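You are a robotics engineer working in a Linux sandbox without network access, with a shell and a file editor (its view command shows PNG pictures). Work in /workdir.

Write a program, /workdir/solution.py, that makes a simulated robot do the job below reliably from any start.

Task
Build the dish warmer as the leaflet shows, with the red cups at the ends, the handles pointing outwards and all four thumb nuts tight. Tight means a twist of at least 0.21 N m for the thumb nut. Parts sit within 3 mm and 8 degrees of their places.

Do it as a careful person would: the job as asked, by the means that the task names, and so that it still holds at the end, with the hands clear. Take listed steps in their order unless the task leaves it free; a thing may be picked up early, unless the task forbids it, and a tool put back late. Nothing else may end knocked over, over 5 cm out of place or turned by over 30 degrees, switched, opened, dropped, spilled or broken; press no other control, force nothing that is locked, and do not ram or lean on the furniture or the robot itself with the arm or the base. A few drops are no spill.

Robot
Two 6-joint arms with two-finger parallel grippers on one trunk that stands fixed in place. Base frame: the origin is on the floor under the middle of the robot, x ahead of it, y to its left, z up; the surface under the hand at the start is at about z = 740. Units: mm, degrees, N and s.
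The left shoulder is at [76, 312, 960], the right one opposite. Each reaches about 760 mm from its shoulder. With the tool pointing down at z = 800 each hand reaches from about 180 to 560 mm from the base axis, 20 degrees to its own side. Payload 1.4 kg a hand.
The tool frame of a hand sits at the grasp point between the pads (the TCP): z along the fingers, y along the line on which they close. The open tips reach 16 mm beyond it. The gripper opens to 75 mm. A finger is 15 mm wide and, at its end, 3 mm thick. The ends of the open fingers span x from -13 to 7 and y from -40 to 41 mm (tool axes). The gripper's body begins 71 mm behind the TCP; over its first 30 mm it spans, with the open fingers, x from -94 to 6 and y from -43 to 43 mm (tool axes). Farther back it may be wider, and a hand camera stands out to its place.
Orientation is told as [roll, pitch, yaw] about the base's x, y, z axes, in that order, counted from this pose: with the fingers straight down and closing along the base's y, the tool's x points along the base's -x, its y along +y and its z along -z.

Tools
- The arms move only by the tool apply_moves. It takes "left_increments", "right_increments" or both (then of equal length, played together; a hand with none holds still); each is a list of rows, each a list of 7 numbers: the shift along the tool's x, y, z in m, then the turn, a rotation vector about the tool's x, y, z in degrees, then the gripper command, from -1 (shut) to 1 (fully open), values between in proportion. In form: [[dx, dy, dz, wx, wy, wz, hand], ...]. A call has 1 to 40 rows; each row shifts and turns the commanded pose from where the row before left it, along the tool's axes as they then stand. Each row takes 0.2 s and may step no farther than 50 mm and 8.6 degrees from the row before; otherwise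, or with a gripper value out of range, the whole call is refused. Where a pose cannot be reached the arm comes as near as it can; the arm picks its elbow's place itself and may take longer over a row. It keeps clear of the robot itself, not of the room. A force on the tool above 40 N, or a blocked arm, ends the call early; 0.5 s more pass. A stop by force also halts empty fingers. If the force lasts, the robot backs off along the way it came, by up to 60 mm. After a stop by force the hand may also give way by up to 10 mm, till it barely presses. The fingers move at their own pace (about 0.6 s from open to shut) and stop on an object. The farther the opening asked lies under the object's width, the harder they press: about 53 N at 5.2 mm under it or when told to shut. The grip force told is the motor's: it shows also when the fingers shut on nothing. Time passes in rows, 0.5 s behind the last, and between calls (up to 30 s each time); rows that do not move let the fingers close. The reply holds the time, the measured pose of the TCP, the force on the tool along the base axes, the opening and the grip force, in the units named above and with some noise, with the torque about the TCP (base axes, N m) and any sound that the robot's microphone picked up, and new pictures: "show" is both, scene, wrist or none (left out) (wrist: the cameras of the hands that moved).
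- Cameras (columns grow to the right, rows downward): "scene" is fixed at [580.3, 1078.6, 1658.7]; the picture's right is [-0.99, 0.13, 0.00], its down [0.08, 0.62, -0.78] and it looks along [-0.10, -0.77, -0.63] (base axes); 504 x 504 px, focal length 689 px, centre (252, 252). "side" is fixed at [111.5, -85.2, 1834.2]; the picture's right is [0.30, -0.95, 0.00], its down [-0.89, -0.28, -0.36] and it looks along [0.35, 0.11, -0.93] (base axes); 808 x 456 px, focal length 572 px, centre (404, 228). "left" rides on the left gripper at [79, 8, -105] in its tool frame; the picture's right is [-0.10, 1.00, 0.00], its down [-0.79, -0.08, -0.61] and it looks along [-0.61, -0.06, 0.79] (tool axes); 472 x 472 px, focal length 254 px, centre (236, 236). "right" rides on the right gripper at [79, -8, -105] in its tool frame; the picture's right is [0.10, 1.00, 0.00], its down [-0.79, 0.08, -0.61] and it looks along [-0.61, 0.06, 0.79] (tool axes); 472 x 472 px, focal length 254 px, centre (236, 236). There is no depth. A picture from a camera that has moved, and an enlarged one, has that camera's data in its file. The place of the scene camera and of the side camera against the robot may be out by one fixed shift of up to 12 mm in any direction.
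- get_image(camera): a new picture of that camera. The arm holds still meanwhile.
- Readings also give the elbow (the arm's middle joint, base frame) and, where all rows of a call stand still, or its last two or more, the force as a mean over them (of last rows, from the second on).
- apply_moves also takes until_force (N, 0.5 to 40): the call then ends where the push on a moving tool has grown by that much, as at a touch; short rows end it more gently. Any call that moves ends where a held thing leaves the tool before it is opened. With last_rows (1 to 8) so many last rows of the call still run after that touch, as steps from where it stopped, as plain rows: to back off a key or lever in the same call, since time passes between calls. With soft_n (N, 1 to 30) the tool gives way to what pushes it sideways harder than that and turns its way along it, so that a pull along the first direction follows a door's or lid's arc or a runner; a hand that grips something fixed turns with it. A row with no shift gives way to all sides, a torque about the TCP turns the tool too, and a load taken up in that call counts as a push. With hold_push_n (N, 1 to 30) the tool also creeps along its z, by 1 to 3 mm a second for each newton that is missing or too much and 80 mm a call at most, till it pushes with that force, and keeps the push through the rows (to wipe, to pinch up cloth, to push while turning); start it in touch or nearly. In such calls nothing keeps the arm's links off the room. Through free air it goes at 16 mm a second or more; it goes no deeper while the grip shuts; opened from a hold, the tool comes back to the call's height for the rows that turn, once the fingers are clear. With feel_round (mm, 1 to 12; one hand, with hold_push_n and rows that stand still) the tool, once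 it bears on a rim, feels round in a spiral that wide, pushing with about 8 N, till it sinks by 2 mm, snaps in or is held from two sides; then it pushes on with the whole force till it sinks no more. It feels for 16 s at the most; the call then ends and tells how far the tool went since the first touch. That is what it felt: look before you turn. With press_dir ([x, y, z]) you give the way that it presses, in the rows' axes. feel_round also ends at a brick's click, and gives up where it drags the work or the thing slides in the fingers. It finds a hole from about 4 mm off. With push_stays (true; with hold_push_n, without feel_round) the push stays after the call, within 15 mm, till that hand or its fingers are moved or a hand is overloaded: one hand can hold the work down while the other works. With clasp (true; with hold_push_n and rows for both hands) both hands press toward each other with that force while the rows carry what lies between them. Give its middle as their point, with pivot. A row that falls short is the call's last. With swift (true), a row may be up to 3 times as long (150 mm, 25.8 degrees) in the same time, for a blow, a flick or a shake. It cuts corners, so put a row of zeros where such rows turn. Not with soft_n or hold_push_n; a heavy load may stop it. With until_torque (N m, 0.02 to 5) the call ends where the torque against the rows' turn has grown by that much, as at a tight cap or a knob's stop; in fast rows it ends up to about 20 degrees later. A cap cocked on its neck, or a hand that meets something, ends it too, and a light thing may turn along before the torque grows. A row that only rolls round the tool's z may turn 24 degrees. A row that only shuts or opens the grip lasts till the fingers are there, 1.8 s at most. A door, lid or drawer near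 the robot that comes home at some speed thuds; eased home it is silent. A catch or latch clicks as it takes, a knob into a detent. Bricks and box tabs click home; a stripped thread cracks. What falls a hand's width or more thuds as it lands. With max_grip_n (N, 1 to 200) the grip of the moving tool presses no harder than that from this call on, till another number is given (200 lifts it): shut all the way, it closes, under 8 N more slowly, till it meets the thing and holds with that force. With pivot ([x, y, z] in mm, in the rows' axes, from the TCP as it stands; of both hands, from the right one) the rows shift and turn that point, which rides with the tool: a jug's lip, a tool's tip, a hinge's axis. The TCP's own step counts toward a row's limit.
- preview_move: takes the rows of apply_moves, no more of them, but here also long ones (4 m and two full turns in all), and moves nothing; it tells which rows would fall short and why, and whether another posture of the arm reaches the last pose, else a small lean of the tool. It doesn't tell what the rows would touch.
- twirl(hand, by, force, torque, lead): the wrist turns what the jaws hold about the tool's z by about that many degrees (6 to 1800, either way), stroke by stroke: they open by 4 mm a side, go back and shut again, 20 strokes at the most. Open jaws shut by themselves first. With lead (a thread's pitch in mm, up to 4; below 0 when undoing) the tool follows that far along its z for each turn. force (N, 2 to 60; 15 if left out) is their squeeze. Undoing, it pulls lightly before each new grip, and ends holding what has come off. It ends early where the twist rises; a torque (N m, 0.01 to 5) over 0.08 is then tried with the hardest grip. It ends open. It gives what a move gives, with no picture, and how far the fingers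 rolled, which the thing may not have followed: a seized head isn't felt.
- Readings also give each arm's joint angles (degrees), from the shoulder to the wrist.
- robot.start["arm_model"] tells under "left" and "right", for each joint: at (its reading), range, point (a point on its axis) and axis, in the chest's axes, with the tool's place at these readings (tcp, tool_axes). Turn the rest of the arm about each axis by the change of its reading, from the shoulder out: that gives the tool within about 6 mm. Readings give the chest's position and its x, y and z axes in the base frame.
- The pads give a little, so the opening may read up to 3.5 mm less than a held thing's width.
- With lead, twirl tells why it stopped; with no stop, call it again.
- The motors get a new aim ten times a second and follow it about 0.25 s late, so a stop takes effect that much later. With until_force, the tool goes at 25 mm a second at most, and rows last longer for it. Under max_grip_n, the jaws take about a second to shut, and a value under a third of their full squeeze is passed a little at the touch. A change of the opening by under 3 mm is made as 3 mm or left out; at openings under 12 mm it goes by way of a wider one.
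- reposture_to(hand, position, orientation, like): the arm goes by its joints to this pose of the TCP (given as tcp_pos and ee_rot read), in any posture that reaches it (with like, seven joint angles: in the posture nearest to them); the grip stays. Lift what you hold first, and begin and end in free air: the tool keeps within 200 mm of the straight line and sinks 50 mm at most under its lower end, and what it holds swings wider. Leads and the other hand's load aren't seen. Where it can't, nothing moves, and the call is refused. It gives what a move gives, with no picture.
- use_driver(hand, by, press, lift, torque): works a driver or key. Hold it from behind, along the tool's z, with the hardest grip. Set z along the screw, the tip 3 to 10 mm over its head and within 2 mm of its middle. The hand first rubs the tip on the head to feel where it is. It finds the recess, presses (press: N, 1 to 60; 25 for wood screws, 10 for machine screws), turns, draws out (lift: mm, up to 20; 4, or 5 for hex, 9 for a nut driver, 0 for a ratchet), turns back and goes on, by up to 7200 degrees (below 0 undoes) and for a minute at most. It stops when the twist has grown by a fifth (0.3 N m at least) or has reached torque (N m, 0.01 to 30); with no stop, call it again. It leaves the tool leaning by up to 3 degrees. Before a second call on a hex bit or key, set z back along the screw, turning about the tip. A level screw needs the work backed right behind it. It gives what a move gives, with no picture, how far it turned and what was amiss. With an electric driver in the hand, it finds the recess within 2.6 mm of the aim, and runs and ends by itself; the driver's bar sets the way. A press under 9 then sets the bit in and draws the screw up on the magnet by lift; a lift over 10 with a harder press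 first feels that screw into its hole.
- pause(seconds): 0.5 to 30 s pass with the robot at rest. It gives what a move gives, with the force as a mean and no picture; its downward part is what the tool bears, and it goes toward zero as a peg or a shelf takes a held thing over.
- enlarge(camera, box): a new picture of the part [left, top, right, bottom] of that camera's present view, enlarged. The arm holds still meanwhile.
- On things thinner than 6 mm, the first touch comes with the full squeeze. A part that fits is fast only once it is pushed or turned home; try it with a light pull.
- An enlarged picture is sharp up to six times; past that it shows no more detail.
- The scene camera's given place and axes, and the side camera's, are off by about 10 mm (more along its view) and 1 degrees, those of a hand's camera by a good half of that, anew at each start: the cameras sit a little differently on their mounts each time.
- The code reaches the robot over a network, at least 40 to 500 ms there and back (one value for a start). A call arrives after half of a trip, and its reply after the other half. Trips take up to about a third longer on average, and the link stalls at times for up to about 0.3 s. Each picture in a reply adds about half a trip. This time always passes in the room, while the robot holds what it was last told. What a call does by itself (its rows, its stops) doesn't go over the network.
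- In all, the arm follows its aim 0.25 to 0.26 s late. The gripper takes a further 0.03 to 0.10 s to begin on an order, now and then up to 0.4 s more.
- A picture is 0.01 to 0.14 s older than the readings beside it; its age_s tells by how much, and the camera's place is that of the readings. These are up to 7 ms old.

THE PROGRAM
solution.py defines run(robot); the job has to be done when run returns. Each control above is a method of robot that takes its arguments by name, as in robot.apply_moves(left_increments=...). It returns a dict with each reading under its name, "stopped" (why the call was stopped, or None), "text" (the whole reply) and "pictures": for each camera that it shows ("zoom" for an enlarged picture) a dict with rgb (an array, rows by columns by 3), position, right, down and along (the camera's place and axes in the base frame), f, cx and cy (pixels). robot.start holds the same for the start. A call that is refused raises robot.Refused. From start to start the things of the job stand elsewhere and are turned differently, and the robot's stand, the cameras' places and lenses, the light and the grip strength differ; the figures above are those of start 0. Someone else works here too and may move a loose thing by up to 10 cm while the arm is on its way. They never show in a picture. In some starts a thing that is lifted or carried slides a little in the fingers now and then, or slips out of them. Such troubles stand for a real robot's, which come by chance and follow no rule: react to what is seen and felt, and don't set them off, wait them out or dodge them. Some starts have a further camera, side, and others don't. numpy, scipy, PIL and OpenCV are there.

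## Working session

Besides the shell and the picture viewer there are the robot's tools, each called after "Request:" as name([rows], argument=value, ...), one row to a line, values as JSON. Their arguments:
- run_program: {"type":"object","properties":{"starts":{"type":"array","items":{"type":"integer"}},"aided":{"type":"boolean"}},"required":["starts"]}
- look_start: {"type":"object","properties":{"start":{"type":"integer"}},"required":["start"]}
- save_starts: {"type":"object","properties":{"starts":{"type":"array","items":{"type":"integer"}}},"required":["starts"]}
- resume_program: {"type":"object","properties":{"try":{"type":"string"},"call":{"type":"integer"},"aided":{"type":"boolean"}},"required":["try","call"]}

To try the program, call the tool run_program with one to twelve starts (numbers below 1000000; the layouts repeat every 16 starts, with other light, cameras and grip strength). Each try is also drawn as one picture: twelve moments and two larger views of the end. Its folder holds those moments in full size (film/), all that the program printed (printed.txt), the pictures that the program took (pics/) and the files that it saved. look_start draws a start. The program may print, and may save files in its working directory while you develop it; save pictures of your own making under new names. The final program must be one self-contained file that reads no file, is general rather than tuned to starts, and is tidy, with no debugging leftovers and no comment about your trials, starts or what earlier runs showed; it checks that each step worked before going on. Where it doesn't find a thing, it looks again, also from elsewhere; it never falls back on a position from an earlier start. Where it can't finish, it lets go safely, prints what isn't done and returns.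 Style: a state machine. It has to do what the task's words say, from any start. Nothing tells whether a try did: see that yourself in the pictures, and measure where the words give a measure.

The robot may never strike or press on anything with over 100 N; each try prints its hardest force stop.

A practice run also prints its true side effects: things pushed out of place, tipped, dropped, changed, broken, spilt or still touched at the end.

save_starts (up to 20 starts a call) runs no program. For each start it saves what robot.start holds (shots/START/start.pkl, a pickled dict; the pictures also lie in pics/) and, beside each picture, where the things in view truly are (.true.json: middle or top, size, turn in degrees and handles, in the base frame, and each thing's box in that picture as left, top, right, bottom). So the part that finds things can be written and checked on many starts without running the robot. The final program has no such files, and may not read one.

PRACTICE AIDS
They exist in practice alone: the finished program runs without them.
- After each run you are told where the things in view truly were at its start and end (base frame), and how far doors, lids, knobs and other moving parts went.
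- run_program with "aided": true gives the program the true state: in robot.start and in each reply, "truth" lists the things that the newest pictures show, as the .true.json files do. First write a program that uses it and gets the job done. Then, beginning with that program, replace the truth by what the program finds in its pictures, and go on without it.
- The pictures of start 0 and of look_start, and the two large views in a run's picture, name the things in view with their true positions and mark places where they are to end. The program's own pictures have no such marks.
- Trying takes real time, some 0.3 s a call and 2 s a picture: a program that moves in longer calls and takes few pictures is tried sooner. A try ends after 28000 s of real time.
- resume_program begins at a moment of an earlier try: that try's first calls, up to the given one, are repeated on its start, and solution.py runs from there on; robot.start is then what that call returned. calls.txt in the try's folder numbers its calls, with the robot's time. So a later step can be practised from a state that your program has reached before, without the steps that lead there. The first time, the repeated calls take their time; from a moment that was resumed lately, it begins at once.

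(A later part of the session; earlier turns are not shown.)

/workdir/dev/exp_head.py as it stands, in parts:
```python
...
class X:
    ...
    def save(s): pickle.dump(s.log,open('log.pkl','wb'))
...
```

Request:
run_program(starts=[160,161,162,163,164,165,166,167,168,169,170,171])

```text
start 160: the program ran to its end; ended at 1894 s after 940 calls; force stops 0; side effects: none; picture: runs/045_start160/film.png
truly, at the start (base frame, mm): warmer base middle [407.0, 44.0, 792.0], turned -9.0 degrees; top grid middle [653.0, 0.0, 746.0], turned -90.0 degrees; candle cup middle [464.0, 370.0, 758.0], turned -90.0 degrees; tea light middle [536.0, 440.0, 756.0], turned -90.0 degrees; candle cup middle [464.0, 440.0, 758.0], turned -90.0 degrees; tea light middle [569.0, 370.0, 756.0], turned -145.0 degrees; candle cup middle [415.0, 232.0, 754.0], turned -157.0 degrees; tea light middle [574.0, 285.0, 756.0], turned 91.0 degrees; candle cup middle [386.0, 304.0, 750.0], turned -174.0 degrees; tea light middle [536.0, 230.0, 756.0], turned -90.0 degrees; china pillar middle [584.0, 468.0, 775.0], turned -62.0 degrees; china pillar middle [663.0, 387.0, 749.0], turned -93.0 degrees; china pillar middle [644.0, 345.0, 767.0], turned 155.0 degrees; china pillar middle [657.0, 210.0, 749.0], turned -88.0 degrees; wooden handle middle [547.0, -238.0, 756.0], turned -88.0 degrees; wooden handle middle [561.0, -345.0, 756.0], turned 73.0 degrees
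truly, at the end (base frame, mm): warmer base middle [354.0, -3.0, 792.0], turned 90.0 degrees; top grid middle [354.0, -4.0, 815.0], turned -90.0 degrees; candle cup middle [342.0, -94.0, 764.0], turned 45.0 degrees; tea light middle [343.0, -34.0, 774.0], turned -159.0 degrees; candle cup middle [343.0, 26.0, 764.0], turned 37.0 degrees; tea light middle [343.0, 88.0, 774.0], turned 89.0 degrees; candle cup middle [342.0, -34.0, 764.0], turned -116.0 degrees; tea light middle [343.0, 25.0, 774.0], turned 49.0 degrees; candle cup middle [343.0, 87.0, 764.0], turned 167.0 degrees; tea light middle [343.0, -94.0, 774.0], turned 60.0 degrees; china pillar middle [309.0, -148.0, 781.0], turned -140.0 degrees; china pillar middle [399.0, 141.0, 781.0], turned 55.0 degrees; china pillar middle [399.0, -149.0, 781.0], turned 107.0 degrees; china pillar middle [310.0, 141.0, 781.0], turned 38.0 degrees; wooden handle middle [354.0, -168.0, 829.0], turned -90.0 degrees; wooden handle middle [354.0, 162.0, 829.0], turned 90.0 degrees
Setback: the red cup is not where it was
Setback: the red cup has slipped out of the hand
The dish warmer is built, and its four nuts are tight.

start 161: the program ran to its end; ended at 1949 s after 934 calls; force stops 0; side effects: none; picture: runs/045_start161/film.png
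truly, at the start (base frame, mm): warmer base middle [498.0, -50.0, 792.0], turned -90.0 degrees; top grid middle [637.0, -71.0, 746.0], turned -91.0 degrees; candle cup middle [365.0, 329.0, 750.0], turned -114.0 degrees; tea light middle [536.0, 390.0, 756.0], turned -90.0 degrees; candle cup middle [447.0, 405.0, 758.0], turned -127.0 degrees; tea light middle [532.0, 333.0, 756.0], turned -167.0 degrees; candle cup middle [387.0, 163.0, 750.0], turned 140.0 degrees; tea light middle [536.0, 250.0, 756.0], turned -90.0 degrees; candle cup middle [446.0, 253.0, 758.0], turned -149.0 degrees; tea light middle [536.0, 180.0, 756.0], turned -90.0 degrees; china pillar middle [627.0, 435.0, 767.0], turned -24.0 degrees; china pillar middle [667.0, 356.0, 749.0], turned 97.0 degrees; china pillar middle [642.0, 143.0, 767.0], turned -110.0 degrees; china pillar middle [606.0, 214.0, 775.0], turned 4.0 degrees; wooden handle middle [558.0, -285.0, 756.0], turned -90.0 degrees; wooden handle middle [626.0, -447.0, 756.0], turned 92.0 degrees
truly, at the end (base frame, mm): warmer base middle [333.0, 3.0, 792.0], turned -89.0 degrees; top grid middle [332.0, 4.0, 815.0], turned -89.0 degrees; candle cup middle [347.0, -87.0, 764.0], turned -91.0 degrees; tea light middle [345.0, -26.0, 774.0], turned -139.0 degrees; candle cup middle [345.0, -26.0, 764.0], turned -11.0 degrees; tea light middle [343.0, 93.0, 774.0], turned 173.0 degrees; candle cup middle [344.0, 34.0, 764.0], turned 85.0 degrees; tea light middle [344.0, 33.0, 774.0], turned -128.0 degrees; candle cup middle [344.0, 94.0, 764.0], turned -159.0 degrees; tea light middle [348.0, -87.0, 774.0], turned -137.0 degrees; china pillar middle [285.0, 147.0, 781.0], turned -159.0 degrees; china pillar middle [291.0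, -142.0, 781.0], turned -173.0 degrees; china pillar middle [380.0, -141.0, 781.0], turned -130.0 degrees; china pillar middle [375.0, 149.0, 781.0], turned -91.0 degrees; wooden handle middle [335.0, -162.0, 829.0], turned -89.0 degrees; wooden handle middle [331.0, 168.0, 829.0], turned 91.0 degrees
Setback: the red cup is not where it was
The dish warmer is built, and its four nuts are tight.

start 162: the program ran to its end; ended at 1749 s after 858 calls; force stops 0; side effects: none; picture: runs/045_start162/film.png
truly, at the start (base frame, mm): warmer base middle [498.0, -50.0, 792.0], turned -90.0 degrees; top grid middle [660.0, -39.0, 746.0], turned -90.0 degrees; candle cup middle [464.0, 320.0, 758.0], turned -90.0 degrees; tea light middle [536.0, 390.0, 756.0], turned -90.0 degrees; candle cup middle [457.0, 403.0, 758.0], turned 139.0 degrees; tea light middle [536.0, 320.0, 756.0], turned -90.0 degrees; candle cup middle [403.0, 162.0, 750.0], turned 108.0 degrees; tea light middle [536.0, 250.0, 756.0], turned -90.0 degrees; candle cup middle [401.0, 239.0, 750.0], turned 177.0 degrees; tea light middle [541.0, 156.0, 756.0], turned 37.0 degrees; china pillar middle [592.0, 418.0, 775.0], turned 82.0 degrees; china pillar middle [580.0, 338.0, 775.0], turned 17.0 degrees; china pillar middle [596.0, 164.0, 775.0], turned -63.0 degrees; china pillar middle [600.0, 214.0, 775.0], turned 24.0 degrees; wooden handle middle [558.0, -285.0, 756.0], turned -90.0 degrees; wooden handle middle [617.0, -428.0, 756.0], turned -157.0 degrees
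truly, at the end (base frame, mm): warmer base middle [357.0, -47.0, 792.0], turned -93.0 degrees; top grid middle [356.0, -46.0, 815.0], turned -93.0 degrees; candle cup middle [374.0, 43.0, 764.0], turned -141.0 degrees; tea light middle [372.0, -19.0, 774.0], turned 21.0 degrees; candle cup middle [371.0, -18.0, 764.0], turned 79.0 degrees; tea light middle [364.0, -138.0, 774.0], turned 51.0 degrees; candle cup middle [368.0, -77.0, 764.0], turned -54.0 degrees; tea light middle [375.0, 42.0, 774.0], turned -115.0 degrees; candle cup middle [364.0, -138.0, 764.0], turned 76.0 degrees; tea light middle [369.0, -78.0, 774.0], turned -3.0 degrees; china pillar middle [319.0, 100.0, 781.0], turned -62.0 degrees; china pillar middle [410.0, 96.0, 781.0], turned -67.0 degrees; china pillar middle [305.0, -189.0, 781.0], turned -121.0 degrees; china pillar middle [395.0, -194.0, 781.0], turned -17.0 degrees; wooden handle middle [349.0, -211.0, 829.0], turned -93.0 degrees; wooden handle middle [366.0, 118.0, 829.0], turned 87.0 degrees
The dish warmer is built, and its four nuts are tight.

start 163: the program ran to its end; ended at 1822 s after 960 calls; force stops 0; side effects: none; picture: runs/045_start163/film.png
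truly, at the start (base frame, mm): warmer base middle [462.0, 48.0, 792.0], turned -106.0 degrees; top grid middle [656.0, 67.0, 746.0], turned -88.0 degrees; candle cup middle [364.0, 343.0, 750.0], turned 104.0 degrees; tea light middle [527.0, 522.0, 756.0], turned -84.0 degrees; candle cup middle [464.0, 490.0, 758.0], turned -90.0 degrees; tea light middle [536.0, 420.0, 756.0], turned -90.0 degrees; candle cup middle [436.0, 285.0, 758.0], turned -88.0 degrees; tea light middle [536.0, 350.0, 756.0], turned -90.0 degrees; candle cup middle [464.0, 350.0, 758.0], turned -90.0 degrees; tea light middle [644.0, 370.0, 748.0], turned 81.0 degrees; china pillar middle [632.0, 532.0, 767.0], turned 92.0 degrees; china pillar middle [602.0, 455.0, 775.0], turned 103.0 degrees; china pillar middle [642.0, 280.0, 767.0], turned 85.0 degrees; china pillar middle [596.0, 374.0, 775.0], turned 115.0 degrees; wooden handle middle [558.0, -186.0, 756.0], turned -90.0 degrees; wooden handle middle [558.0, -279.0, 756.0], turned -90.0 degrees
truly, at the end (base frame, mm): warmer base middle [339.0, -1.0, 792.0], turned -90.0 degrees; top grid middle [338.0, -2.0, 815.0], turned -90.0 degrees; candle cup middle [351.0, 90.0, 764.0], turned -24.0 degrees; tea light middle [351.0, -30.0, 774.0], turned -11.0 degrees; candle cup middle [352.0, -30.0, 764.0], turned -8.0 degrees; tea light middle [352.0, 29.0, 774.0], turned 12.0 degrees; candle cup middle [351.0, 30.0, 764.0], turned -123.0 degrees; tea light middle [351.0, 91.0, 774.0], turned -131.0 degrees; tea light middle [352.0, -90.0, 774.0], turned -54.0 degrees; china pillar middle [294.0, -146.0, 781.0], turned -3.0 degrees; china pillar middle [293.0, 144.0, 781.0], turned 149.0 degrees; china pillar middle [385.0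, -145.0, 781.0], turned 36.0 degrees; china pillar middle [383.0, 144.0, 781.0], turned 161.0 degrees; wooden handle middle [338.0, 164.0, 829.0], turned 90.0 degrees; wooden handle middle [340.0, -166.0, 829.0], turned -90.0 degrees; candle snuffer middle [295.0, -1.0, 772.0], turned -57.0 degrees
Setback: the red cup has slipped out of the hand
Setback: the fingers have missed the tea light
The dish warmer is built, and its four nuts are tight.

start 164: the program ran to its end; ended at 2096 s after 974 calls; force stops 0; side effects: none; picture: runs/045_start164/film.png
truly, at the start (base frame, mm): warmer base middle [460.0, -144.0, 792.0], turned -96.0 degrees; top grid middle [647.0, -166.0, 746.0], turned -89.0 degrees; candle cup middle [425.0, 219.0, 756.0], turned -122.0 degrees; tea light middle [536.0, 290.0, 756.0], turned -90.0 degrees; candle cup middle [464.0, 290.0, 758.0], turned -90.0 degrees; tea light middle [619.0, 202.0, 756.0], turned -136.0 degrees; candle cup middle [464.0, 80.0, 758.0], turned -90.0 degrees; tea light middle [545.0, 192.0, 756.0], turned -149.0 degrees; candle cup middle [464.0, 150.0, 758.0], turned -90.0 degrees; tea light middle [536.0, 80.0, 756.0], turned -90.0 degrees; china pillar middle [593.0, 290.0, 775.0], turned -90.0 degrees; china pillar middle [659.0, 323.0, 749.0], turned 90.0 degrees; china pillar middle [622.0, 144.0, 775.0], turned -172.0 degrees; china pillar middle [618.0, 46.0, 775.0], turned 146.0 degrees; wooden handle middle [558.0, -386.0, 756.0], turned -90.0 degrees; wooden handle middle [615.0, -515.0, 756.0], turned 125.0 degrees
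truly, at the end (base frame, mm): warmer base middle [339.0, -4.0, 792.0], turned -90.0 degrees; top grid middle [338.0, -3.0, 815.0], turned -90.0 degrees; candle cup middle [350.0, -94.0, 764.0], turned -65.0 degrees; tea light middle [352.0, 27.0, 774.0], turned 61.0 degrees; candle cup middle [351.0, 27.0, 764.0], turned -136.0 degrees; tea light middle [350.0, -93.0, 774.0], turned -179.0 degrees; candle cup middle [351.0, -34.0, 764.0], turned 138.0 degrees; tea light middle [351.0, 86.0, 774.0], turned 2.0 degrees; candle cup middle [351.0, 86.0, 764.0], turned 78.0 degrees; tea light middle [352.0, -33.0, 774.0], turned 40.0 degrees; china pillar middle [383.0, 141.0, 781.0], turned 175.0 degrees; china pillar middle [384.0, -148.0, 781.0], turned 172.0 degrees; china pillar middle [293.0, 142.0, 781.0], turned 82.0 degrees; china pillar middle [294.0, -149.0, 781.0], turned 77.0 degrees; wooden handle middle [339.0, -168.0, 829.0], turned -90.0 degrees; wooden handle middle [338.0, 161.0, 829.0], turned 90.0 degrees
Setback: the blue cup is not where it was
Setback: the pillar is not where it was
Setback: the pillar is not where it was
Setback: the pillar is not where it was
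The dish warmer is built, and its four nuts are tight.

start 165: the program ran to its end; ended at 1990 s after 901 calls; force stops 0; side effects: none; picture: runs/045_start165/film.png
truly, at the start (base frame, mm): warmer base middle [452.0, 79.0, 792.0], turned -3.0 degrees; top grid middle [703.0, 0.0, 746.0], turned -90.0 degrees; candle cup middle [514.0, 370.0, 758.0], turned -90.0 degrees; tea light middle [586.0, 440.0, 756.0], turned -90.0 degrees; candle cup middle [514.0, 440.0, 758.0], turned -90.0 degrees; tea light middle [586.0, 370.0, 756.0], turned -90.0 degrees; candle cup middle [514.0, 230.0, 758.0], turned -90.0 degrees; tea light middle [586.0, 300.0, 756.0], turned -90.0 degrees; candle cup middle [514.0, 300.0, 758.0], turned -90.0 degrees; tea light middle [586.0, 230.0, 756.0], turned -90.0 degrees; china pillar middle [668.0, 519.0, 749.0], turned -6.0 degrees; china pillar middle [636.0, 382.0, 775.0], turned -51.0 degrees; china pillar middle [661.0, 322.0, 775.0], turned 100.0 degrees; china pillar middle [636.0, 183.0, 767.0], turned 160.0 degrees; wooden handle middle [594.0, -235.0, 756.0], turned -86.0 degrees; wooden handle middle [679.0, -368.0, 755.0], turned -28.0 degrees
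truly, at the end (base frame, mm): warmer base middle [349.0, 2.0, 792.0], turned 92.0 degrees; top grid middle [348.0, 2.0, 815.0], turned -88.0 degrees; candle cup middle [340.0, -89.0, 764.0], turned -161.0 degrees; tea light middle [333.0, 92.0, 774.0], turned -55.0 degrees; candle cup middle [335.0, 32.0, 764.0], turned -149.0 degrees; tea light middle [338.0, -28.0, 774.0], turned -173.0 degrees; candle cup middle [339.0, -28.0, 764.0], turned -131.0 degrees; tea light middle [339.0, -88.0, 774.0], turned -150.0 degrees; candle cup middle [333.0, 92.0, 764.0], turned 64.0 degrees; tea light middle [334.0, 32.0, 774.0], turned -58.0 degrees; china pillar middle [388.0, 149.0, 781.0], turned -116.0 degrees; china pillar middle [400.0, -142.0, 781.0], turned -107.0 degrees; china pillar middle [298.0, 145.0, 781.0], turned 160.0 degrees; china pillar middle [309.0, -144.0, 781.0], turned 97.0 degrees; wooden handle middle [342.0, 167.0, 829.0], turned 92.0 degrees; wooden handle middle [355.0, -163.0, 829.0], turned -88.0 degrees
The dish warmer is built, and its four nuts are tight.

start 166: the program ran to its end; ended at 2011 s after 1022 calls; force stops 1, the hardest at 40 N; side effects: none; picture: runs/045_start166/film.png
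truly, at the start (base frame, mm): warmer base middle [478.0, -53.0, 792.0], turned -91.0 degrees; top grid middle [643.0, -57.0, 746.0], turned -93.0 degrees; candle cup middle [377.0, 237.0, 750.0], turned -60.0 degrees; tea light middle [504.0, 392.0, 756.0], turned 102.0 degrees; candle cup middle [429.0, 433.0, 756.0], turned 134.0 degrees; tea light middle [536.0, 320.0, 756.0], turned -90.0 degrees; candle cup middle [449.0, 189.0, 758.0], turned 1.0 degrees; tea light middle [536.0, 250.0, 756.0], turned -90.0 degrees; candle cup middle [464.0, 250.0, 758.0], turned -90.0 degrees; tea light middle [536.0, 180.0, 756.0], turned -90.0 degrees; china pillar middle [556.0, 459.0, 749.0], turned 23.0 degrees; china pillar middle [657.0, 324.0, 749.0], turned -89.0 degrees; china pillar middle [574.0, 105.0, 749.0], turned -4.0 degrees; china pillar middle [644.0, 227.0, 767.0], turned -2.0 degrees; wooden handle middle [556.0, -286.0, 756.0], turned -93.0 degrees; wooden handle middle [550.0, -379.0, 756.0], turned -93.0 degrees
truly, at the end (base frame, mm): warmer base middle [336.0, -12.0, 792.0], turned -92.0 degrees; top grid middle [336.0, -11.0, 815.0], turned -92.0 degrees; candle cup middle [352.0, 78.0, 764.0], turned -178.0 degrees; tea light middle [351.0, 79.0, 774.0], turned 54.0 degrees; candle cup middle [348.0, -43.0, 764.0], turned 57.0 degrees; tea light middle [348.0, -44.0, 774.0], turned 24.0 degrees; candle cup middle [350.0, 17.0, 764.0], turned 155.0 degrees; tea light middle [351.0, 17.0, 774.0], turned -116.0 degrees; candle cup middle [344.0, -103.0, 764.0], turned -121.0 degrees; tea light middle [344.0, -104.0, 774.0], turned 77.0 degrees; china pillar middle [376.0, -159.0, 781.0], turned 167.0 degrees; china pillar middle [285.0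, -155.0, 781.0], turned 23.0 degrees; china pillar middle [298.0, 135.0, 781.0], turned -58.0 degrees; china pillar middle [388.0, 131.0, 781.0], turned -113.0 degrees; wooden handle middle [329.0, -177.0, 829.0], turned -92.0 degrees; wooden handle middle [343.0, 153.0, 829.0], turned 87.0 degrees
Setback: the pillar is not where it was
Setback: the pillar has slipped out of the hand
Setback: the grid has slipped out of the hand
Setback: the grid has slipped out of the hand
Setback: the grid has slipped out of the hand
The dish warmer is built, and its four nuts are tight.

start 167: the program ran to its end; ended at 1710 s after 864 calls; force stops 0; side effects: none; picture: runs/045_start167/film.png
truly, at the start (base frame, mm): warmer base middle [497.0, -152.0, 792.0], turned -89.0 degrees; top grid middle [653.0, -150.0, 746.0], turned -90.0 degrees; candle cup middle [372.0, 207.0, 750.0], turned -34.0 degrees; tea light middle [536.0, 290.0, 756.0], turned -90.0 degrees; candle cup middle [455.0, 337.0, 755.0], turned -174.0 degrees; tea light middle [473.0, 273.0, 756.0], turned 89.0 degrees; candle cup middle [387.0, 102.0, 750.0], turned 170.0 degrees; tea light middle [536.0, 150.0, 756.0], turned -90.0 degrees; candle cup middle [459.0, 132.0, 758.0], turned -33.0 degrees; tea light middle [543.0, 83.0, 756.0], turned 152.0 degrees; china pillar middle [579.0, 260.0, 775.0], turned 172.0 degrees; china pillar middle [516.0, 202.0, 775.0], turned 109.0 degrees; china pillar middle [654.0, 195.0, 767.0], turned 45.0 degrees; china pillar middle [643.0, 114.0, 767.0], turned 26.0 degrees; wooden handle middle [558.0, -386.0, 756.0], turned -90.0 degrees; wooden handle middle [633.0, -530.0, 755.0], turned 16.0 degrees
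truly, at the end (base frame, mm): warmer base middle [343.0, 0.0, 792.0], turned -91.0 degrees; top grid middle [343.0, 0.0, 815.0], turned -91.0 degrees; candle cup middle [358.0, 90.0, 764.0], turned -173.0 degrees; tea light middle [357.0, 30.0, 774.0], turned 45.0 degrees; candle cup middle [354.0, -31.0, 764.0], turned 133.0 degrees; tea light middle [357.0, 90.0, 774.0], turned -138.0 degrees; candle cup middle [357.0, 30.0, 764.0], turned 165.0 degrees; tea light middle [354.0, -31.0, 774.0], turned 88.0 degrees; candle cup middle [353.0, -91.0, 764.0], turned -56.0 degrees; tea light middle [354.0, -90.0, 774.0], turned -18.0 degrees; china pillar middle [301.0, 146.0, 781.0], turned -174.0 degrees; china pillar middle [390.0, 144.0, 781.0], turned -91.0 degrees; china pillar middle [386.0, -146.0, 781.0], turned 8.0 degrees; china pillar middle [296.0, -145.0, 781.0], turned -36.0 degrees; wooden handle middle [342.0, -165.0, 829.0], turned -91.0 degrees; wooden handle middle [347.0, 165.0, 829.0], turned 89.0 degrees
The dish warmer is built, and its four nuts are tight.

start 168: the program ran to its end; ended at 2348 s after 1084 calls; force stops 0; side effects: none; picture: runs/045_start168/film.png
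truly, at the start (base frame, mm): warmer base middle [477.0, -139.0, 792.0], turned -90.0 degrees; top grid middle [643.0, -166.0, 746.0], turned -85.0 degrees; candle cup middle [389.0, 219.0, 750.0], turned 175.0 degrees; tea light middle [536.0, 290.0, 756.0], turned -90.0 degrees; candle cup middle [464.0, 290.0, 758.0], turned -90.0 degrees; tea light middle [536.0, 220.0, 756.0], turned -90.0 degrees; candle cup middle [464.0, 80.0, 758.0], turned -90.0 degrees; tea light middle [536.0, 150.0, 756.0], turned -90.0 degrees; candle cup middle [387.0, 129.0, 750.0], turned -137.0 degrees; tea light middle [536.0, 80.0, 756.0], turned -90.0 degrees; china pillar middle [593.0, 290.0, 775.0], turned -90.0 degrees; china pillar middle [582.0, 255.0, 775.0], turned 86.0 degrees; china pillar middle [601.0, 198.0, 775.0], turned 156.0 degrees; china pillar middle [667.0, 71.0, 749.0], turned 94.0 degrees; wooden handle middle [560.0, -389.0, 756.0], turned -87.0 degrees; wooden handle middle [566.0, -482.0, 756.0], turned -87.0 degrees
truly, at the end (base frame, mm): warmer base middle [340.0, 11.0, 792.0], turned -85.0 degrees; top grid middle [340.0, 11.0, 815.0], turned -85.0 degrees; candle cup middle [359.0, -78.0, 764.0], turned -175.0 degrees; tea light middle [344.0, 102.0, 774.0], turned 52.0 degrees; candle cup middle [350.0, 42.0, 764.0], turned -122.0 degrees; tea light middle [351.0, 42.0, 774.0], turned 83.0 degrees; candle cup middle [356.0, -17.0, 764.0], turned -118.0 degrees; tea light middle [356.0, -17.0, 774.0], turned -113.0 degrees; candle cup middle [345.0, 102.0, 764.0], turned 154.0 degrees; tea light middle [359.0, -79.0, 774.0], turned -120.0 degrees; china pillar middle [397.0, -130.0, 781.0], turned -134.0 degrees; china pillar middle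 [283.0, 151.0, 781.0], turned 109.0 degrees; china pillar middle [372.0, 160.0, 781.0], turned -152.0 degrees; china pillar middle [308.0, -137.0, 781.0], turned 26.0 degrees; wooden handle middle [355.0, -153.0, 829.0], turned -85.0 degrees; wooden handle middle [327.0, 175.0, 829.0], turned 95.0 degrees
Setback: an arm has not got where it was sent
Setback: the fingers have missed the red cup
Setback: the grid does not go into its seat
Setback: the grid has slipped out of the hand
Setback: the thumb nut has slipped out of the hand
Setback: the thumb nut has slipped out of the hand
The dish warmer is built, and its four nuts are tight.

start 169: the program ran to its end; ended at 1869 s after 870 calls; force stops 0; side effects: none; picture: runs/045_start169/film.png
truly, at the start (base frame, mm): warmer base middle [494.0, -44.0, 792.0], turned -93.0 degrees; top grid middle [659.0, -46.0, 746.0], turned -89.0 degrees; candle cup middle [365.0, 229.0, 750.0], turned 76.0 degrees; tea light middle [631.0, 346.0, 754.0], turned -8.0 degrees; candle cup middle [479.0, 412.0, 758.0], turned -123.0 degrees; tea light middle [536.0, 320.0, 756.0], turned -90.0 degrees; candle cup middle [449.0, 182.0, 758.0], turned 154.0 degrees; tea light middle [642.0, 286.0, 748.0], turned 71.0 degrees; candle cup middle [464.0, 250.0, 758.0], turned -90.0 degrees; tea light middle [561.0, 197.0, 756.0], turned -126.0 degrees; china pillar middle [585.0, 421.0, 775.0], turned -65.0 degrees; china pillar middle [580.0, 371.0, 775.0], turned -13.0 degrees; china pillar middle [643.0, 199.0, 767.0], turned -122.0 degrees; china pillar middle [541.0, 251.0, 775.0], turned 62.0 degrees; wooden handle middle [578.0, -280.0, 756.0], turned 70.0 degrees; wooden handle middle [558.0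, -378.0, 756.0], turned -90.0 degrees
truly, at the end (base frame, mm): warmer base middle [333.0, -10.0, 792.0], turned -92.0 degrees; top grid middle [333.0, -10.0, 815.0], turned -92.0 degrees; candle cup middle [349.0, 80.0, 764.0], turned -40.0 degrees; tea light middle [344.0, -101.0, 774.0], turned -47.0 degrees; candle cup middle [344.0, -40.0, 764.0], turned -26.0 degrees; tea light middle [348.0, 80.0, 774.0], turned -122.0 degrees; candle cup middle [347.0, 20.0, 764.0], turned -64.0 degrees; tea light middle [344.0, -40.0, 774.0], turned 25.0 degrees; candle cup middle [344.0, -100.0, 764.0], turned -151.0 degrees; tea light middle [347.0, 21.0, 774.0], turned -154.0 degrees; china pillar middle [374.0, -156.0, 781.0], turned -133.0 degrees; china pillar middle [292.0, 137.0, 781.0], turned 41.0 degrees; china pillar middle [284.0, -153.0, 781.0], turned 172.0 degrees; china pillar middle [382.0, 134.0, 781.0], turned -114.0 degrees; wooden handle middle [338.0, 155.0, 829.0], turned 88.0 degrees; wooden handle middle [329.0, -174.0, 829.0], turned -92.0 degrees
The dish warmer is built, and its four nuts are tight.

start 170: the program ran to its end; ended at 2121 s after 1075 calls; force stops 0; side effects: none; picture: runs/045_start170/film.png
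truly, at the start (base frame, mm): warmer base middle [497.0, -1.0, 792.0], turned -91.0 degrees; top grid middle [651.0, -14.0, 746.0], turned -94.0 degrees; candle cup middle [348.0, 285.0, 750.0], turned 8.0 degrees; tea light middle [536.0, 440.0, 756.0], turned -90.0 degrees; candle cup middle [458.0, 408.0, 758.0], turned 91.0 degrees; tea light middle [563.0, 373.0, 756.0], turned -84.0 degrees; candle cup middle [420.0, 212.0, 755.0], turned 172.0 degrees; tea light middle [536.0, 300.0, 756.0], turned -90.0 degrees; candle cup middle [464.0, 300.0, 758.0], turned -90.0 degrees; tea light middle [536.0, 230.0, 756.0], turned -90.0 degrees; china pillar middle [611.0, 416.0, 775.0], turned 119.0 degrees; china pillar middle [661.0, 365.0, 749.0], turned 88.0 degrees; china pillar middle [614.0, 301.0, 775.0], turned 84.0 degrees; china pillar middle [669.0, 227.0, 749.0], turned -84.0 degrees; wooden handle middle [542.0, -235.0, 756.0], turned 87.0 degrees; wooden handle middle [558.0, -329.0, 756.0], turned -90.0 degrees
truly, at the end (base frame, mm): warmer base middle [358.0, -1.0, 792.0], turned -91.0 degrees; top grid middle [357.0, -2.0, 815.0], turned -91.0 degrees; candle cup middle [370.0, -91.0, 764.0], turned 68.0 degrees; tea light middle [370.0, -33.0, 774.0], turned -156.0 degrees; candle cup middle [370.0, -32.0, 764.0], turned 50.0 degrees; tea light middle [370.0, -91.0, 774.0], turned -152.0 degrees; candle cup middle [370.0, 29.0, 764.0], turned 129.0 degrees; tea light middle [371.0, 90.0, 774.0], turned -116.0 degrees; candle cup middle [371.0, 89.0, 764.0], turned 56.0 degrees; tea light middle [370.0, 29.0, 774.0], turned -112.0 degrees; china pillar middle [314.0, 144.0, 781.0], turned 169.0 degrees; china pillar middle [312.0, -146.0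, 781.0], turned 123.0 degrees; china pillar middle [404.0, 143.0, 781.0], turned 119.0 degrees; china pillar middle [401.0, -146.0, 781.0], turned -60.0 degrees; wooden handle middle [360.0, 164.0, 829.0], turned 89.0 degrees; wooden handle middle [357.0, -166.0, 829.0], turned -91.0 degrees
Setback: the blue cup is not where it was
Setback: the thumb nut has slipped out of the hand
Setback: an arm has not got where it was sent
Setback: an arm has not got where it was sent
Setback: an arm has not got where it was sent
Setback: an arm has not got where it was sent
Setback: the thumb nut is not on its rod
Setback: the thumb nut is not where it was
Setback: the thumb nut cannot be reached
Setback: the thumb nut cannot be reached
Setback: the thumb nut cannot be reached
Setback: the thumb nut cannot be reached
Setback: the thumb nut cannot be reached
Setback: the thumb nut cannot be reached
Setback: the thumb nut cannot be reached
Setback: the thumb nut cannot be reached
Not done: thumb nut

start 171: the program ran to its end; ended at 1699 s after 900 calls; force stops 0; side effects: none; picture: runs/045_start171/film.png
truly, at the start (base frame, mm): warmer base middle [504.0, -53.0, 792.0], turned -90.0 degrees; top grid middle [654.0, -60.0, 746.0], turned -92.0 degrees; candle cup middle [369.0, 316.0, 750.0], turned -130.0 degrees; tea light middle [573.0, 379.0, 756.0], turned 32.0 degrees; candle cup middle [469.0, 434.0, 756.0], turned -172.0 degrees; tea light middle [536.0, 320.0, 756.0], turned -90.0 degrees; candle cup middle [489.0, 181.0, 758.0], turned -90.0 degrees; tea light middle [536.0, 250.0, 756.0], turned -90.0 degrees; candle cup middle [391.0, 196.0, 750.0], turned -21.0 degrees; tea light middle [643.0, 206.0, 748.0], turned -98.0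 degrees; china pillar middle [662.0, 394.0, 749.0], turned -90.0 degrees; china pillar middle [593.0, 320.0, 775.0], turned -90.0 degrees; china pillar middle [595.0, 115.0, 749.0], turned -29.0 degrees; china pillar middle [568.0, 199.0, 775.0], turned 92.0 degrees; wooden handle middle [549.0, -273.0, 756.0], turned 96.0 degrees; wooden handle middle [552.0, -377.0, 756.0], turned -89.0 degrees
truly, at the end (base frame, mm): warmer base middle [350.0, -16.0, 792.0], turned -88.0 degrees; top grid middle [350.0, -16.0, 815.0], turned -88.0 degrees; candle cup middle [365.0, -105.0, 764.0], turned -126.0 degrees; tea light middle [362.0, -44.0, 774.0], turned -19.0 degrees; candle cup middle [363.0, -45.0, 764.0], turned 65.0 degrees; tea light middle [362.0, 14.0, 774.0], turned 32.0 degrees; candle cup middle [362.0, 15.0, 764.0], turned -104.0 degrees; tea light middle [360.0, 74.0, 774.0], turned 53.0 degrees; candle cup middle [361.0, 74.0, 764.0], turned 159.0 degrees; tea light middle [364.0, -104.0, 774.0], turned -121.0 degrees; china pillar middle [399.0, -160.0, 781.0], turned -6.0 degrees; china pillar middle [301.0, 128.0, 781.0], turned -51.0 degrees; china pillar middle [309.0, -163.0, 781.0], turned -89.0 degrees; china pillar middle [391.0, 130.0, 781.0], turned 34.0 degrees; wooden handle middle [346.0, 149.0, 829.0], turned 91.0 degrees; wooden handle middle [355.0, -181.0, 829.0], turned -88.0 degrees
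Setback: the red cup is not where it was
The dish warmer is built, and its four nuts are tight.
```

View /workdir/runs/045_start170/film.png

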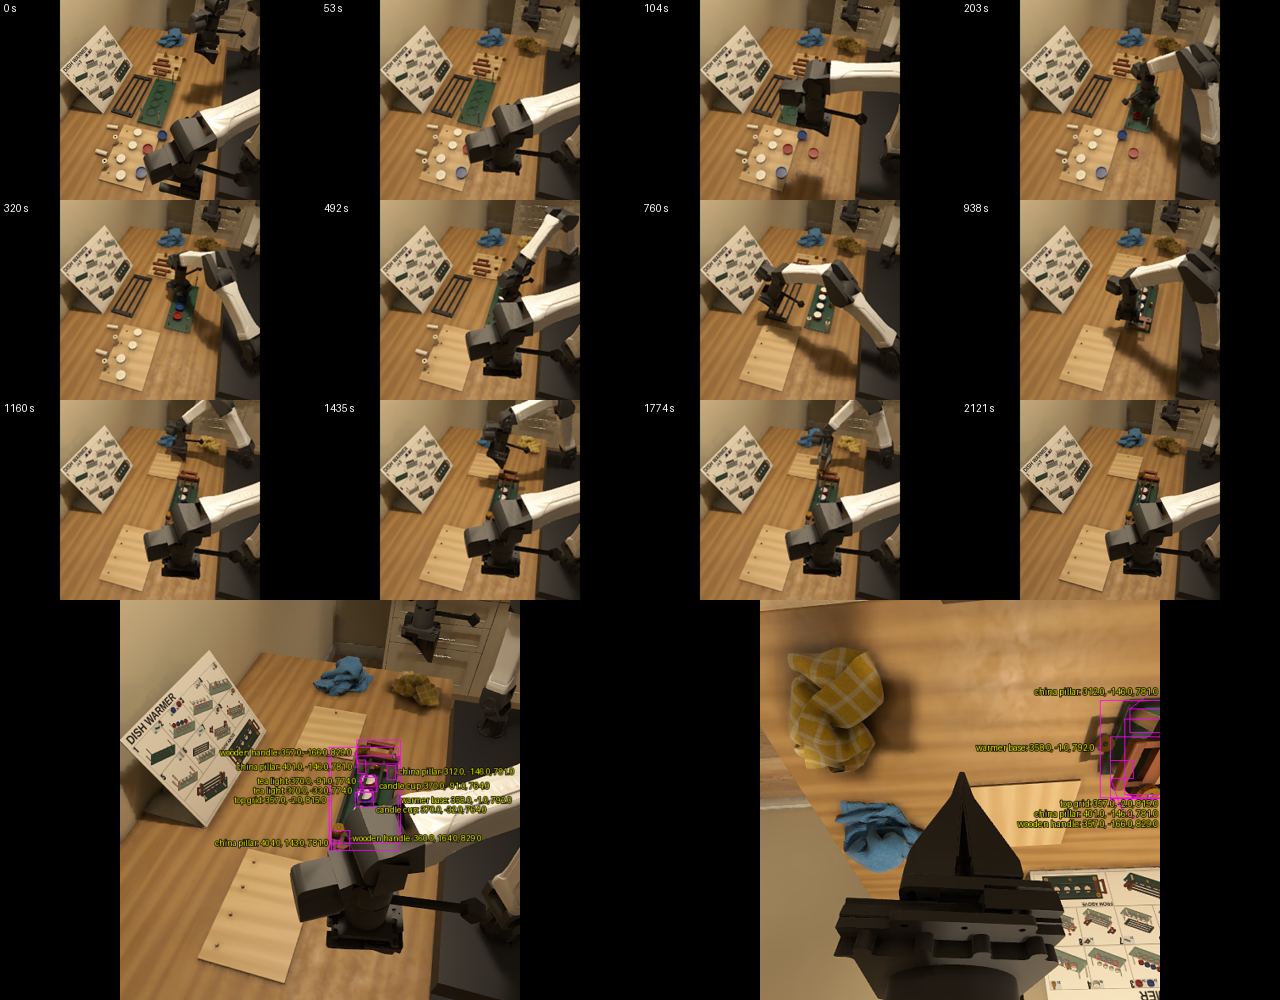

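View /workdir/runs/045_start163/film.png

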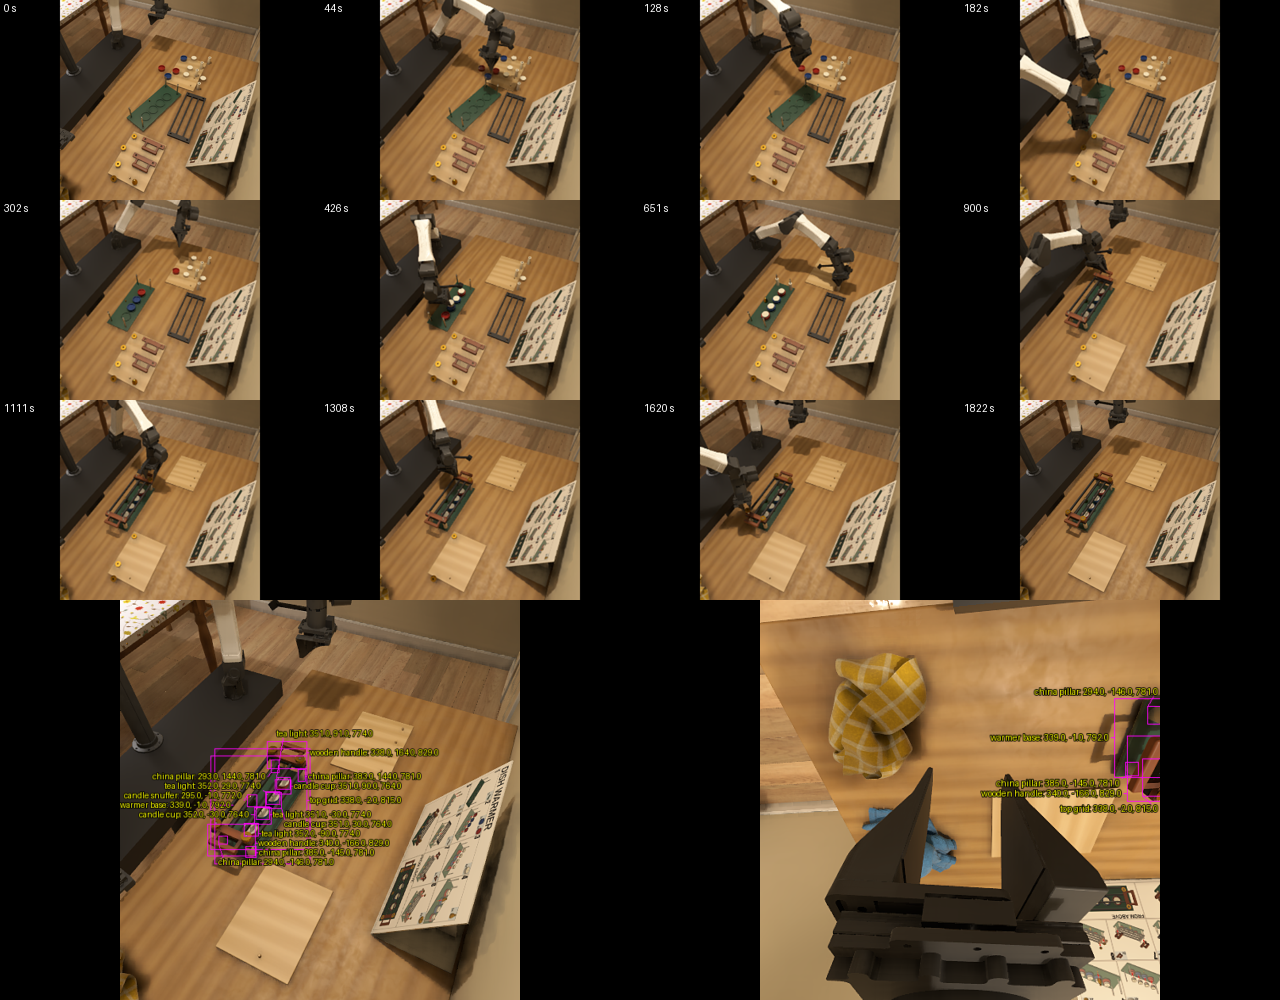

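```bash
cd /workdir; ls runs/045_start170 runs/045_start170/film; ls runs/045_start170/pics | wc -l; ls runs/045_start170/pics | tail -5; head -5 runs/045_start170/calls.txt | cut -c1-250; df -h /workdir | tail -1
```

```text
runs/045_start170:
calls.txt
film
film.png
pics
printed.txt
solution.py

runs/045_start170/film:
00_0s.png
01_53s.png
02_104s.png
03_203s.png
04_320s.png
05_492s.png
06_760s.png
07_938s.png
08_1160s.png
09_1435s.png
10_1774s.png
11_2121s.png
598
988_zoom.png
993_zoom.json
993_zoom.png
995_zoom.json
995_zoom.png
1 0.8 s reposture_to
2 2.5 s apply_moves
3 3.7 s apply_moves
4 3.9 s enlarge
5 5.4 s apply_moves
/dev/vda        252G   19G   63G  23% /
```

```bash
cd /workdir/runs/045_start170; ls pics | grep png | sort -n | tail -75 | tr '\n' ' '; echo; sed -n '930,1075p' calls.txt | awk '{printf "%s:%s:%s ", $1,$2,$4}' | cut -c1-5000
```

```text
816_zoom.png 818_zoom.png 823_zoom.png 829_zoom.png 844_zoom.png 850_zoom.png 852_zoom.png 854_zoom.png 856_zoom.png 858_zoom.png 860_zoom.png 864_zoom.png 865_left.png 868_zoom.png 873_zoom.png 886_zoom.png 892_zoom.png 894_zoom.png 896_zoom.png 898_zoom.png 902_zoom.png 904_zoom.png 909_zoom.png 924_zoom.png 929_zoom.png 931_zoom.png 933_zoom.png 935_zoom.png 937_zoom.png 940_zoom.png 945_zoom.png 948_zoom.png 955_zoom.png 957_zoom.png 960_zoom.png 966_zoom.png 968_zoom.png 970_zoom.png 972_zoom.png 974_zoom.png 976_zoom.png 979_zoom.png 981_zoom.png 985_zoom.png 988_zoom.png 993_zoom.png 995_zoom.png 1000_zoom.png 1006_zoom.png 1012_zoom.png 1018_zoom.png 1025_zoom.png 1031_zoom.png 1038_zoom.png 1046_zoom.png 1052_zoom.png 1060_zoom.png 1069_zoom.png 1087_zoom.png 1094_zoom.png 1096_zoom.png 1100_zoom.png 1102_zoom.png 1106_zoom.png 1108_zoom.png 1112_zoom.png 1114_zoom.png 1118_zoom.png 1121_zoom.png 1125_zoom.png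 1127_zoom.png 1131_zoom.png 1133_zoom.png 1137_zoom.png 1139_zoom.png 
930:1804.4:apply_moves 931:1804.6:enlarge 932:1807.1:apply_moves 933:1808.0:apply_moves 934:1809.1:apply_moves 935:1810.6:apply_moves 936:1810.7:enlarge 937:1812.6:apply_moves 938:1821.3:apply_moves 939:1822.2:apply_moves 940:1823.5:apply_moves 941:1827.3:apply_moves 942:1827.5:enlarge 943:1829.4:apply_moves 944:1834.9:apply_moves 945:1835.8:apply_moves 946:1837.1:apply_moves 947:1841.0:apply_moves 948:1841.1:enlarge 949:1843.0:apply_moves 950:1849.3:apply_moves 951:1850.2:apply_moves 952:1851.5:apply_moves 953:1855.4:apply_moves 954:1855.5:enlarge 955:1857.4:apply_moves 956:1862.9:apply_moves 957:1863.8:apply_moves 958:1865.0:apply_moves 959:1868.9:apply_moves 960:1869.1:enlarge 961:1871.5:apply_moves 962:1877.0:apply_moves 963:1877.8:apply_moves 964:1879.1:apply_moves 965:1883.0:apply_moves 966:1883.3:enlarge 967:1885.0:apply_moves 968:1886.7:apply_moves 969:1893.7:apply_moves 970:1894.6:apply_moves 971:1895.9:apply_moves 972:1899.7:apply_moves 973:1899.9:enlarge 974:1901.6:apply_moves 975:1903.1:apply_moves 976:1905.0:apply_moves 977:1912.0:apply_moves 978:1912.9:apply_moves 979:1914.2:apply_moves 980:1918.1:apply_moves 981:1918.2:enlarge 982:1920.3:apply_moves 983:1926.6:apply_moves 984:1927.5:apply_moves 985:1928.7:apply_moves 986:1932.6:apply_moves 987:1932.8:enlarge 988:1934.5:apply_moves 989:1936.0:apply_moves 990:1937.8:apply_moves 991:1943.9:apply_moves 992:1944.8:apply_moves 993:1946.1:apply_moves 994:1950.0:apply_moves 995:1950.1:enlarge 996:1951.8:apply_moves 997:1953.3:apply_moves 998:1955.2:apply_moves 999:1963.4:apply_moves 1000:1964.3:apply_moves 1001:1965.6:apply_moves 1002:1969.5:apply_moves 1003:1969.6:enlarge 1004:1971.3:apply_moves 1005:1972.8:apply_moves 1006:1974.1:apply_moves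 1007:1975.7:apply_moves 1008:1977.1:apply_moves 1009:1978.6:apply_moves 1010:1980.1:apply_moves 1011:1981.5:apply_moves 1012:1983.0:apply_moves 1013:1984.5:apply_moves 1014:1986.0:apply_moves 1015:1987.5:apply_moves 1016:1988.4:apply_moves 1017:1989.7:apply_moves 1018:1991.5:apply_moves 1019:1992.9:reposture_to 1020:1998.9:apply_moves 1021:1999.1:enlarge 1022:2000.1:reposture_to 1023:2001.0:apply_moves 1024:2002.2:apply_moves 1025:2004.8:apply_moves 1026:2005.7:reposture_to 1027:2012.8:apply_moves 1028:2013.0:enlarge 1029:2016.9:apply_moves 1030:2017.1:enlarge 1031:2021.3:reposture_to 1032:2022.2:reposture_to 1033:2025.7:apply_moves 1034:2025.8:enlarge 1035:2032.0:apply_moves 1036:2032.2:enlarge 1037:2035.9:reposture_to 1038:2036.8:reposture_to 1039:2040.6:apply_moves 1040:2040.8:enlarge 1041:2044.4:apply_moves 1042:2044.6:enlarge 1043:2048.4:reposture_to 1044:2049.2:reposture_to 1045:2053.9:apply_moves 1046:2054.1:enlarge 1047:2058.9:apply_moves 1048:2059.1:enlarge 1049:2062.8:reposture_to 1050:2063.7:reposture_to 1051:2069.8:apply_moves 1052:2069.9:enlarge 1053:2073.4:apply_moves 1054:2073.5:enlarge 1055:2077.2:reposture_to 1056:2078.1:reposture_to 1057:2082.0:apply_moves 1058:2082.1:enlarge 1059:2086.7:apply_moves 1060:2086.9:enlarge 1061:2090.5:reposture_to 1062:2091.4:reposture_to 1063:2096.7:apply_moves 1064:2096.8:enlarge 1065:2099.8:apply_moves 1066:2100.0:enlarge 1067:2103.6:reposture_to 1068:2104.5:reposture_to 1069:2108.6:apply_moves 1070:2108.8:enlarge 1071:2113.4:apply_moves 1072:2113.6:enlarge 1073:2117.1:reposture_to 1074:2118.0:reposture_to 1075:2120.9:apply_moves 
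```

```bash
cd /workdir; cat > dev/sheet.py <<'E'
import sys,glob,os,re
from PIL import Image,ImageDraw
run=sys.argv[1]; sel=sys.argv[2:]
files=sorted(glob.glob(f'/workdir/runs/{run}/pics/*.png'),key=lambda f:int(os.path.basename(f).split('_')[0]))
num=lambda f:int(os.path.basename(f).split('_')[0])
out=[]
for s in sel:
    if '-' in s:
        a,b=map(int,s.split('-')); out+=[f for f in files if a<=num(f)<=b]
    else: out+=[f for f in files if num(f)==int(s)]
n=len(out); cols=min(n,5 if n>12 else 4 if n>6 else 3); S=1400//cols if n>6 else 460
im=Image.new('RGB',(cols*S,((n+cols-1)//cols)*S))
for k,f in enumerate(out):
    p=Image.open(f).convert('RGB').resize((S,S),Image.LANCZOS); ImageDraw.Draw(p).text((4,4),os.path.basename(f),fill=(255,255,0))
    im.paste(p,((k%cols)*S,(k//cols)*S))
im.save('/tmp/v.png'); print(n)
E
python3 dev/sheet.py 045_start170 1069-1139
```

```text
18
```

View /tmp/v.png

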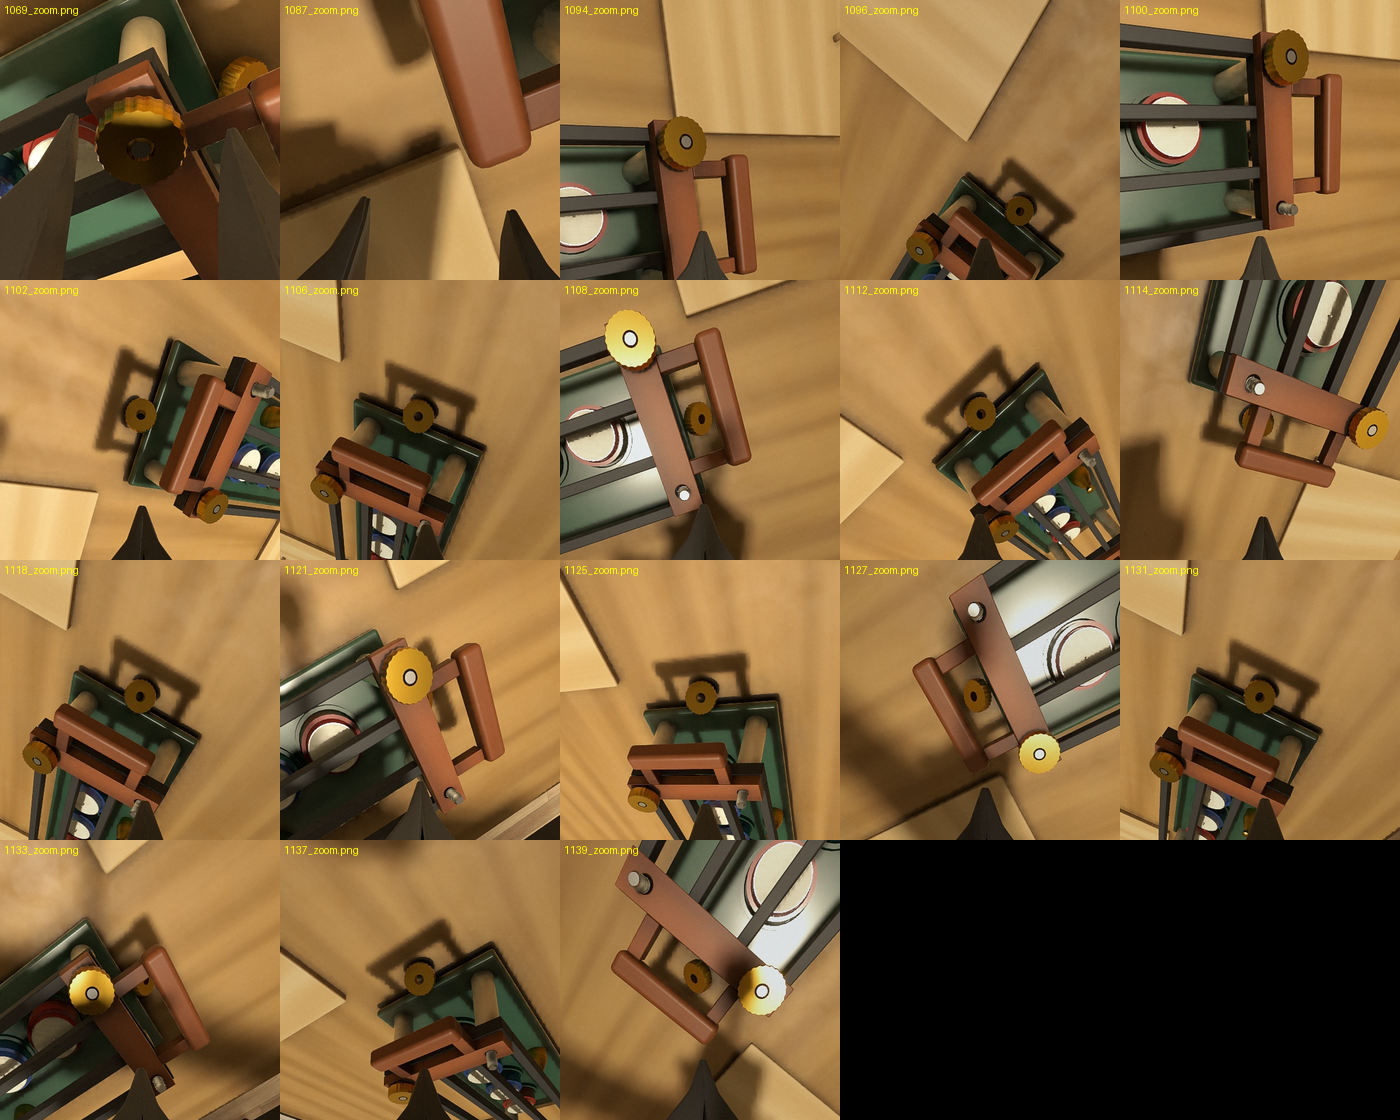

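```bash
cd /workdir; python3 dev/sheet.py 045_start170 816-960
```

```text
35
```

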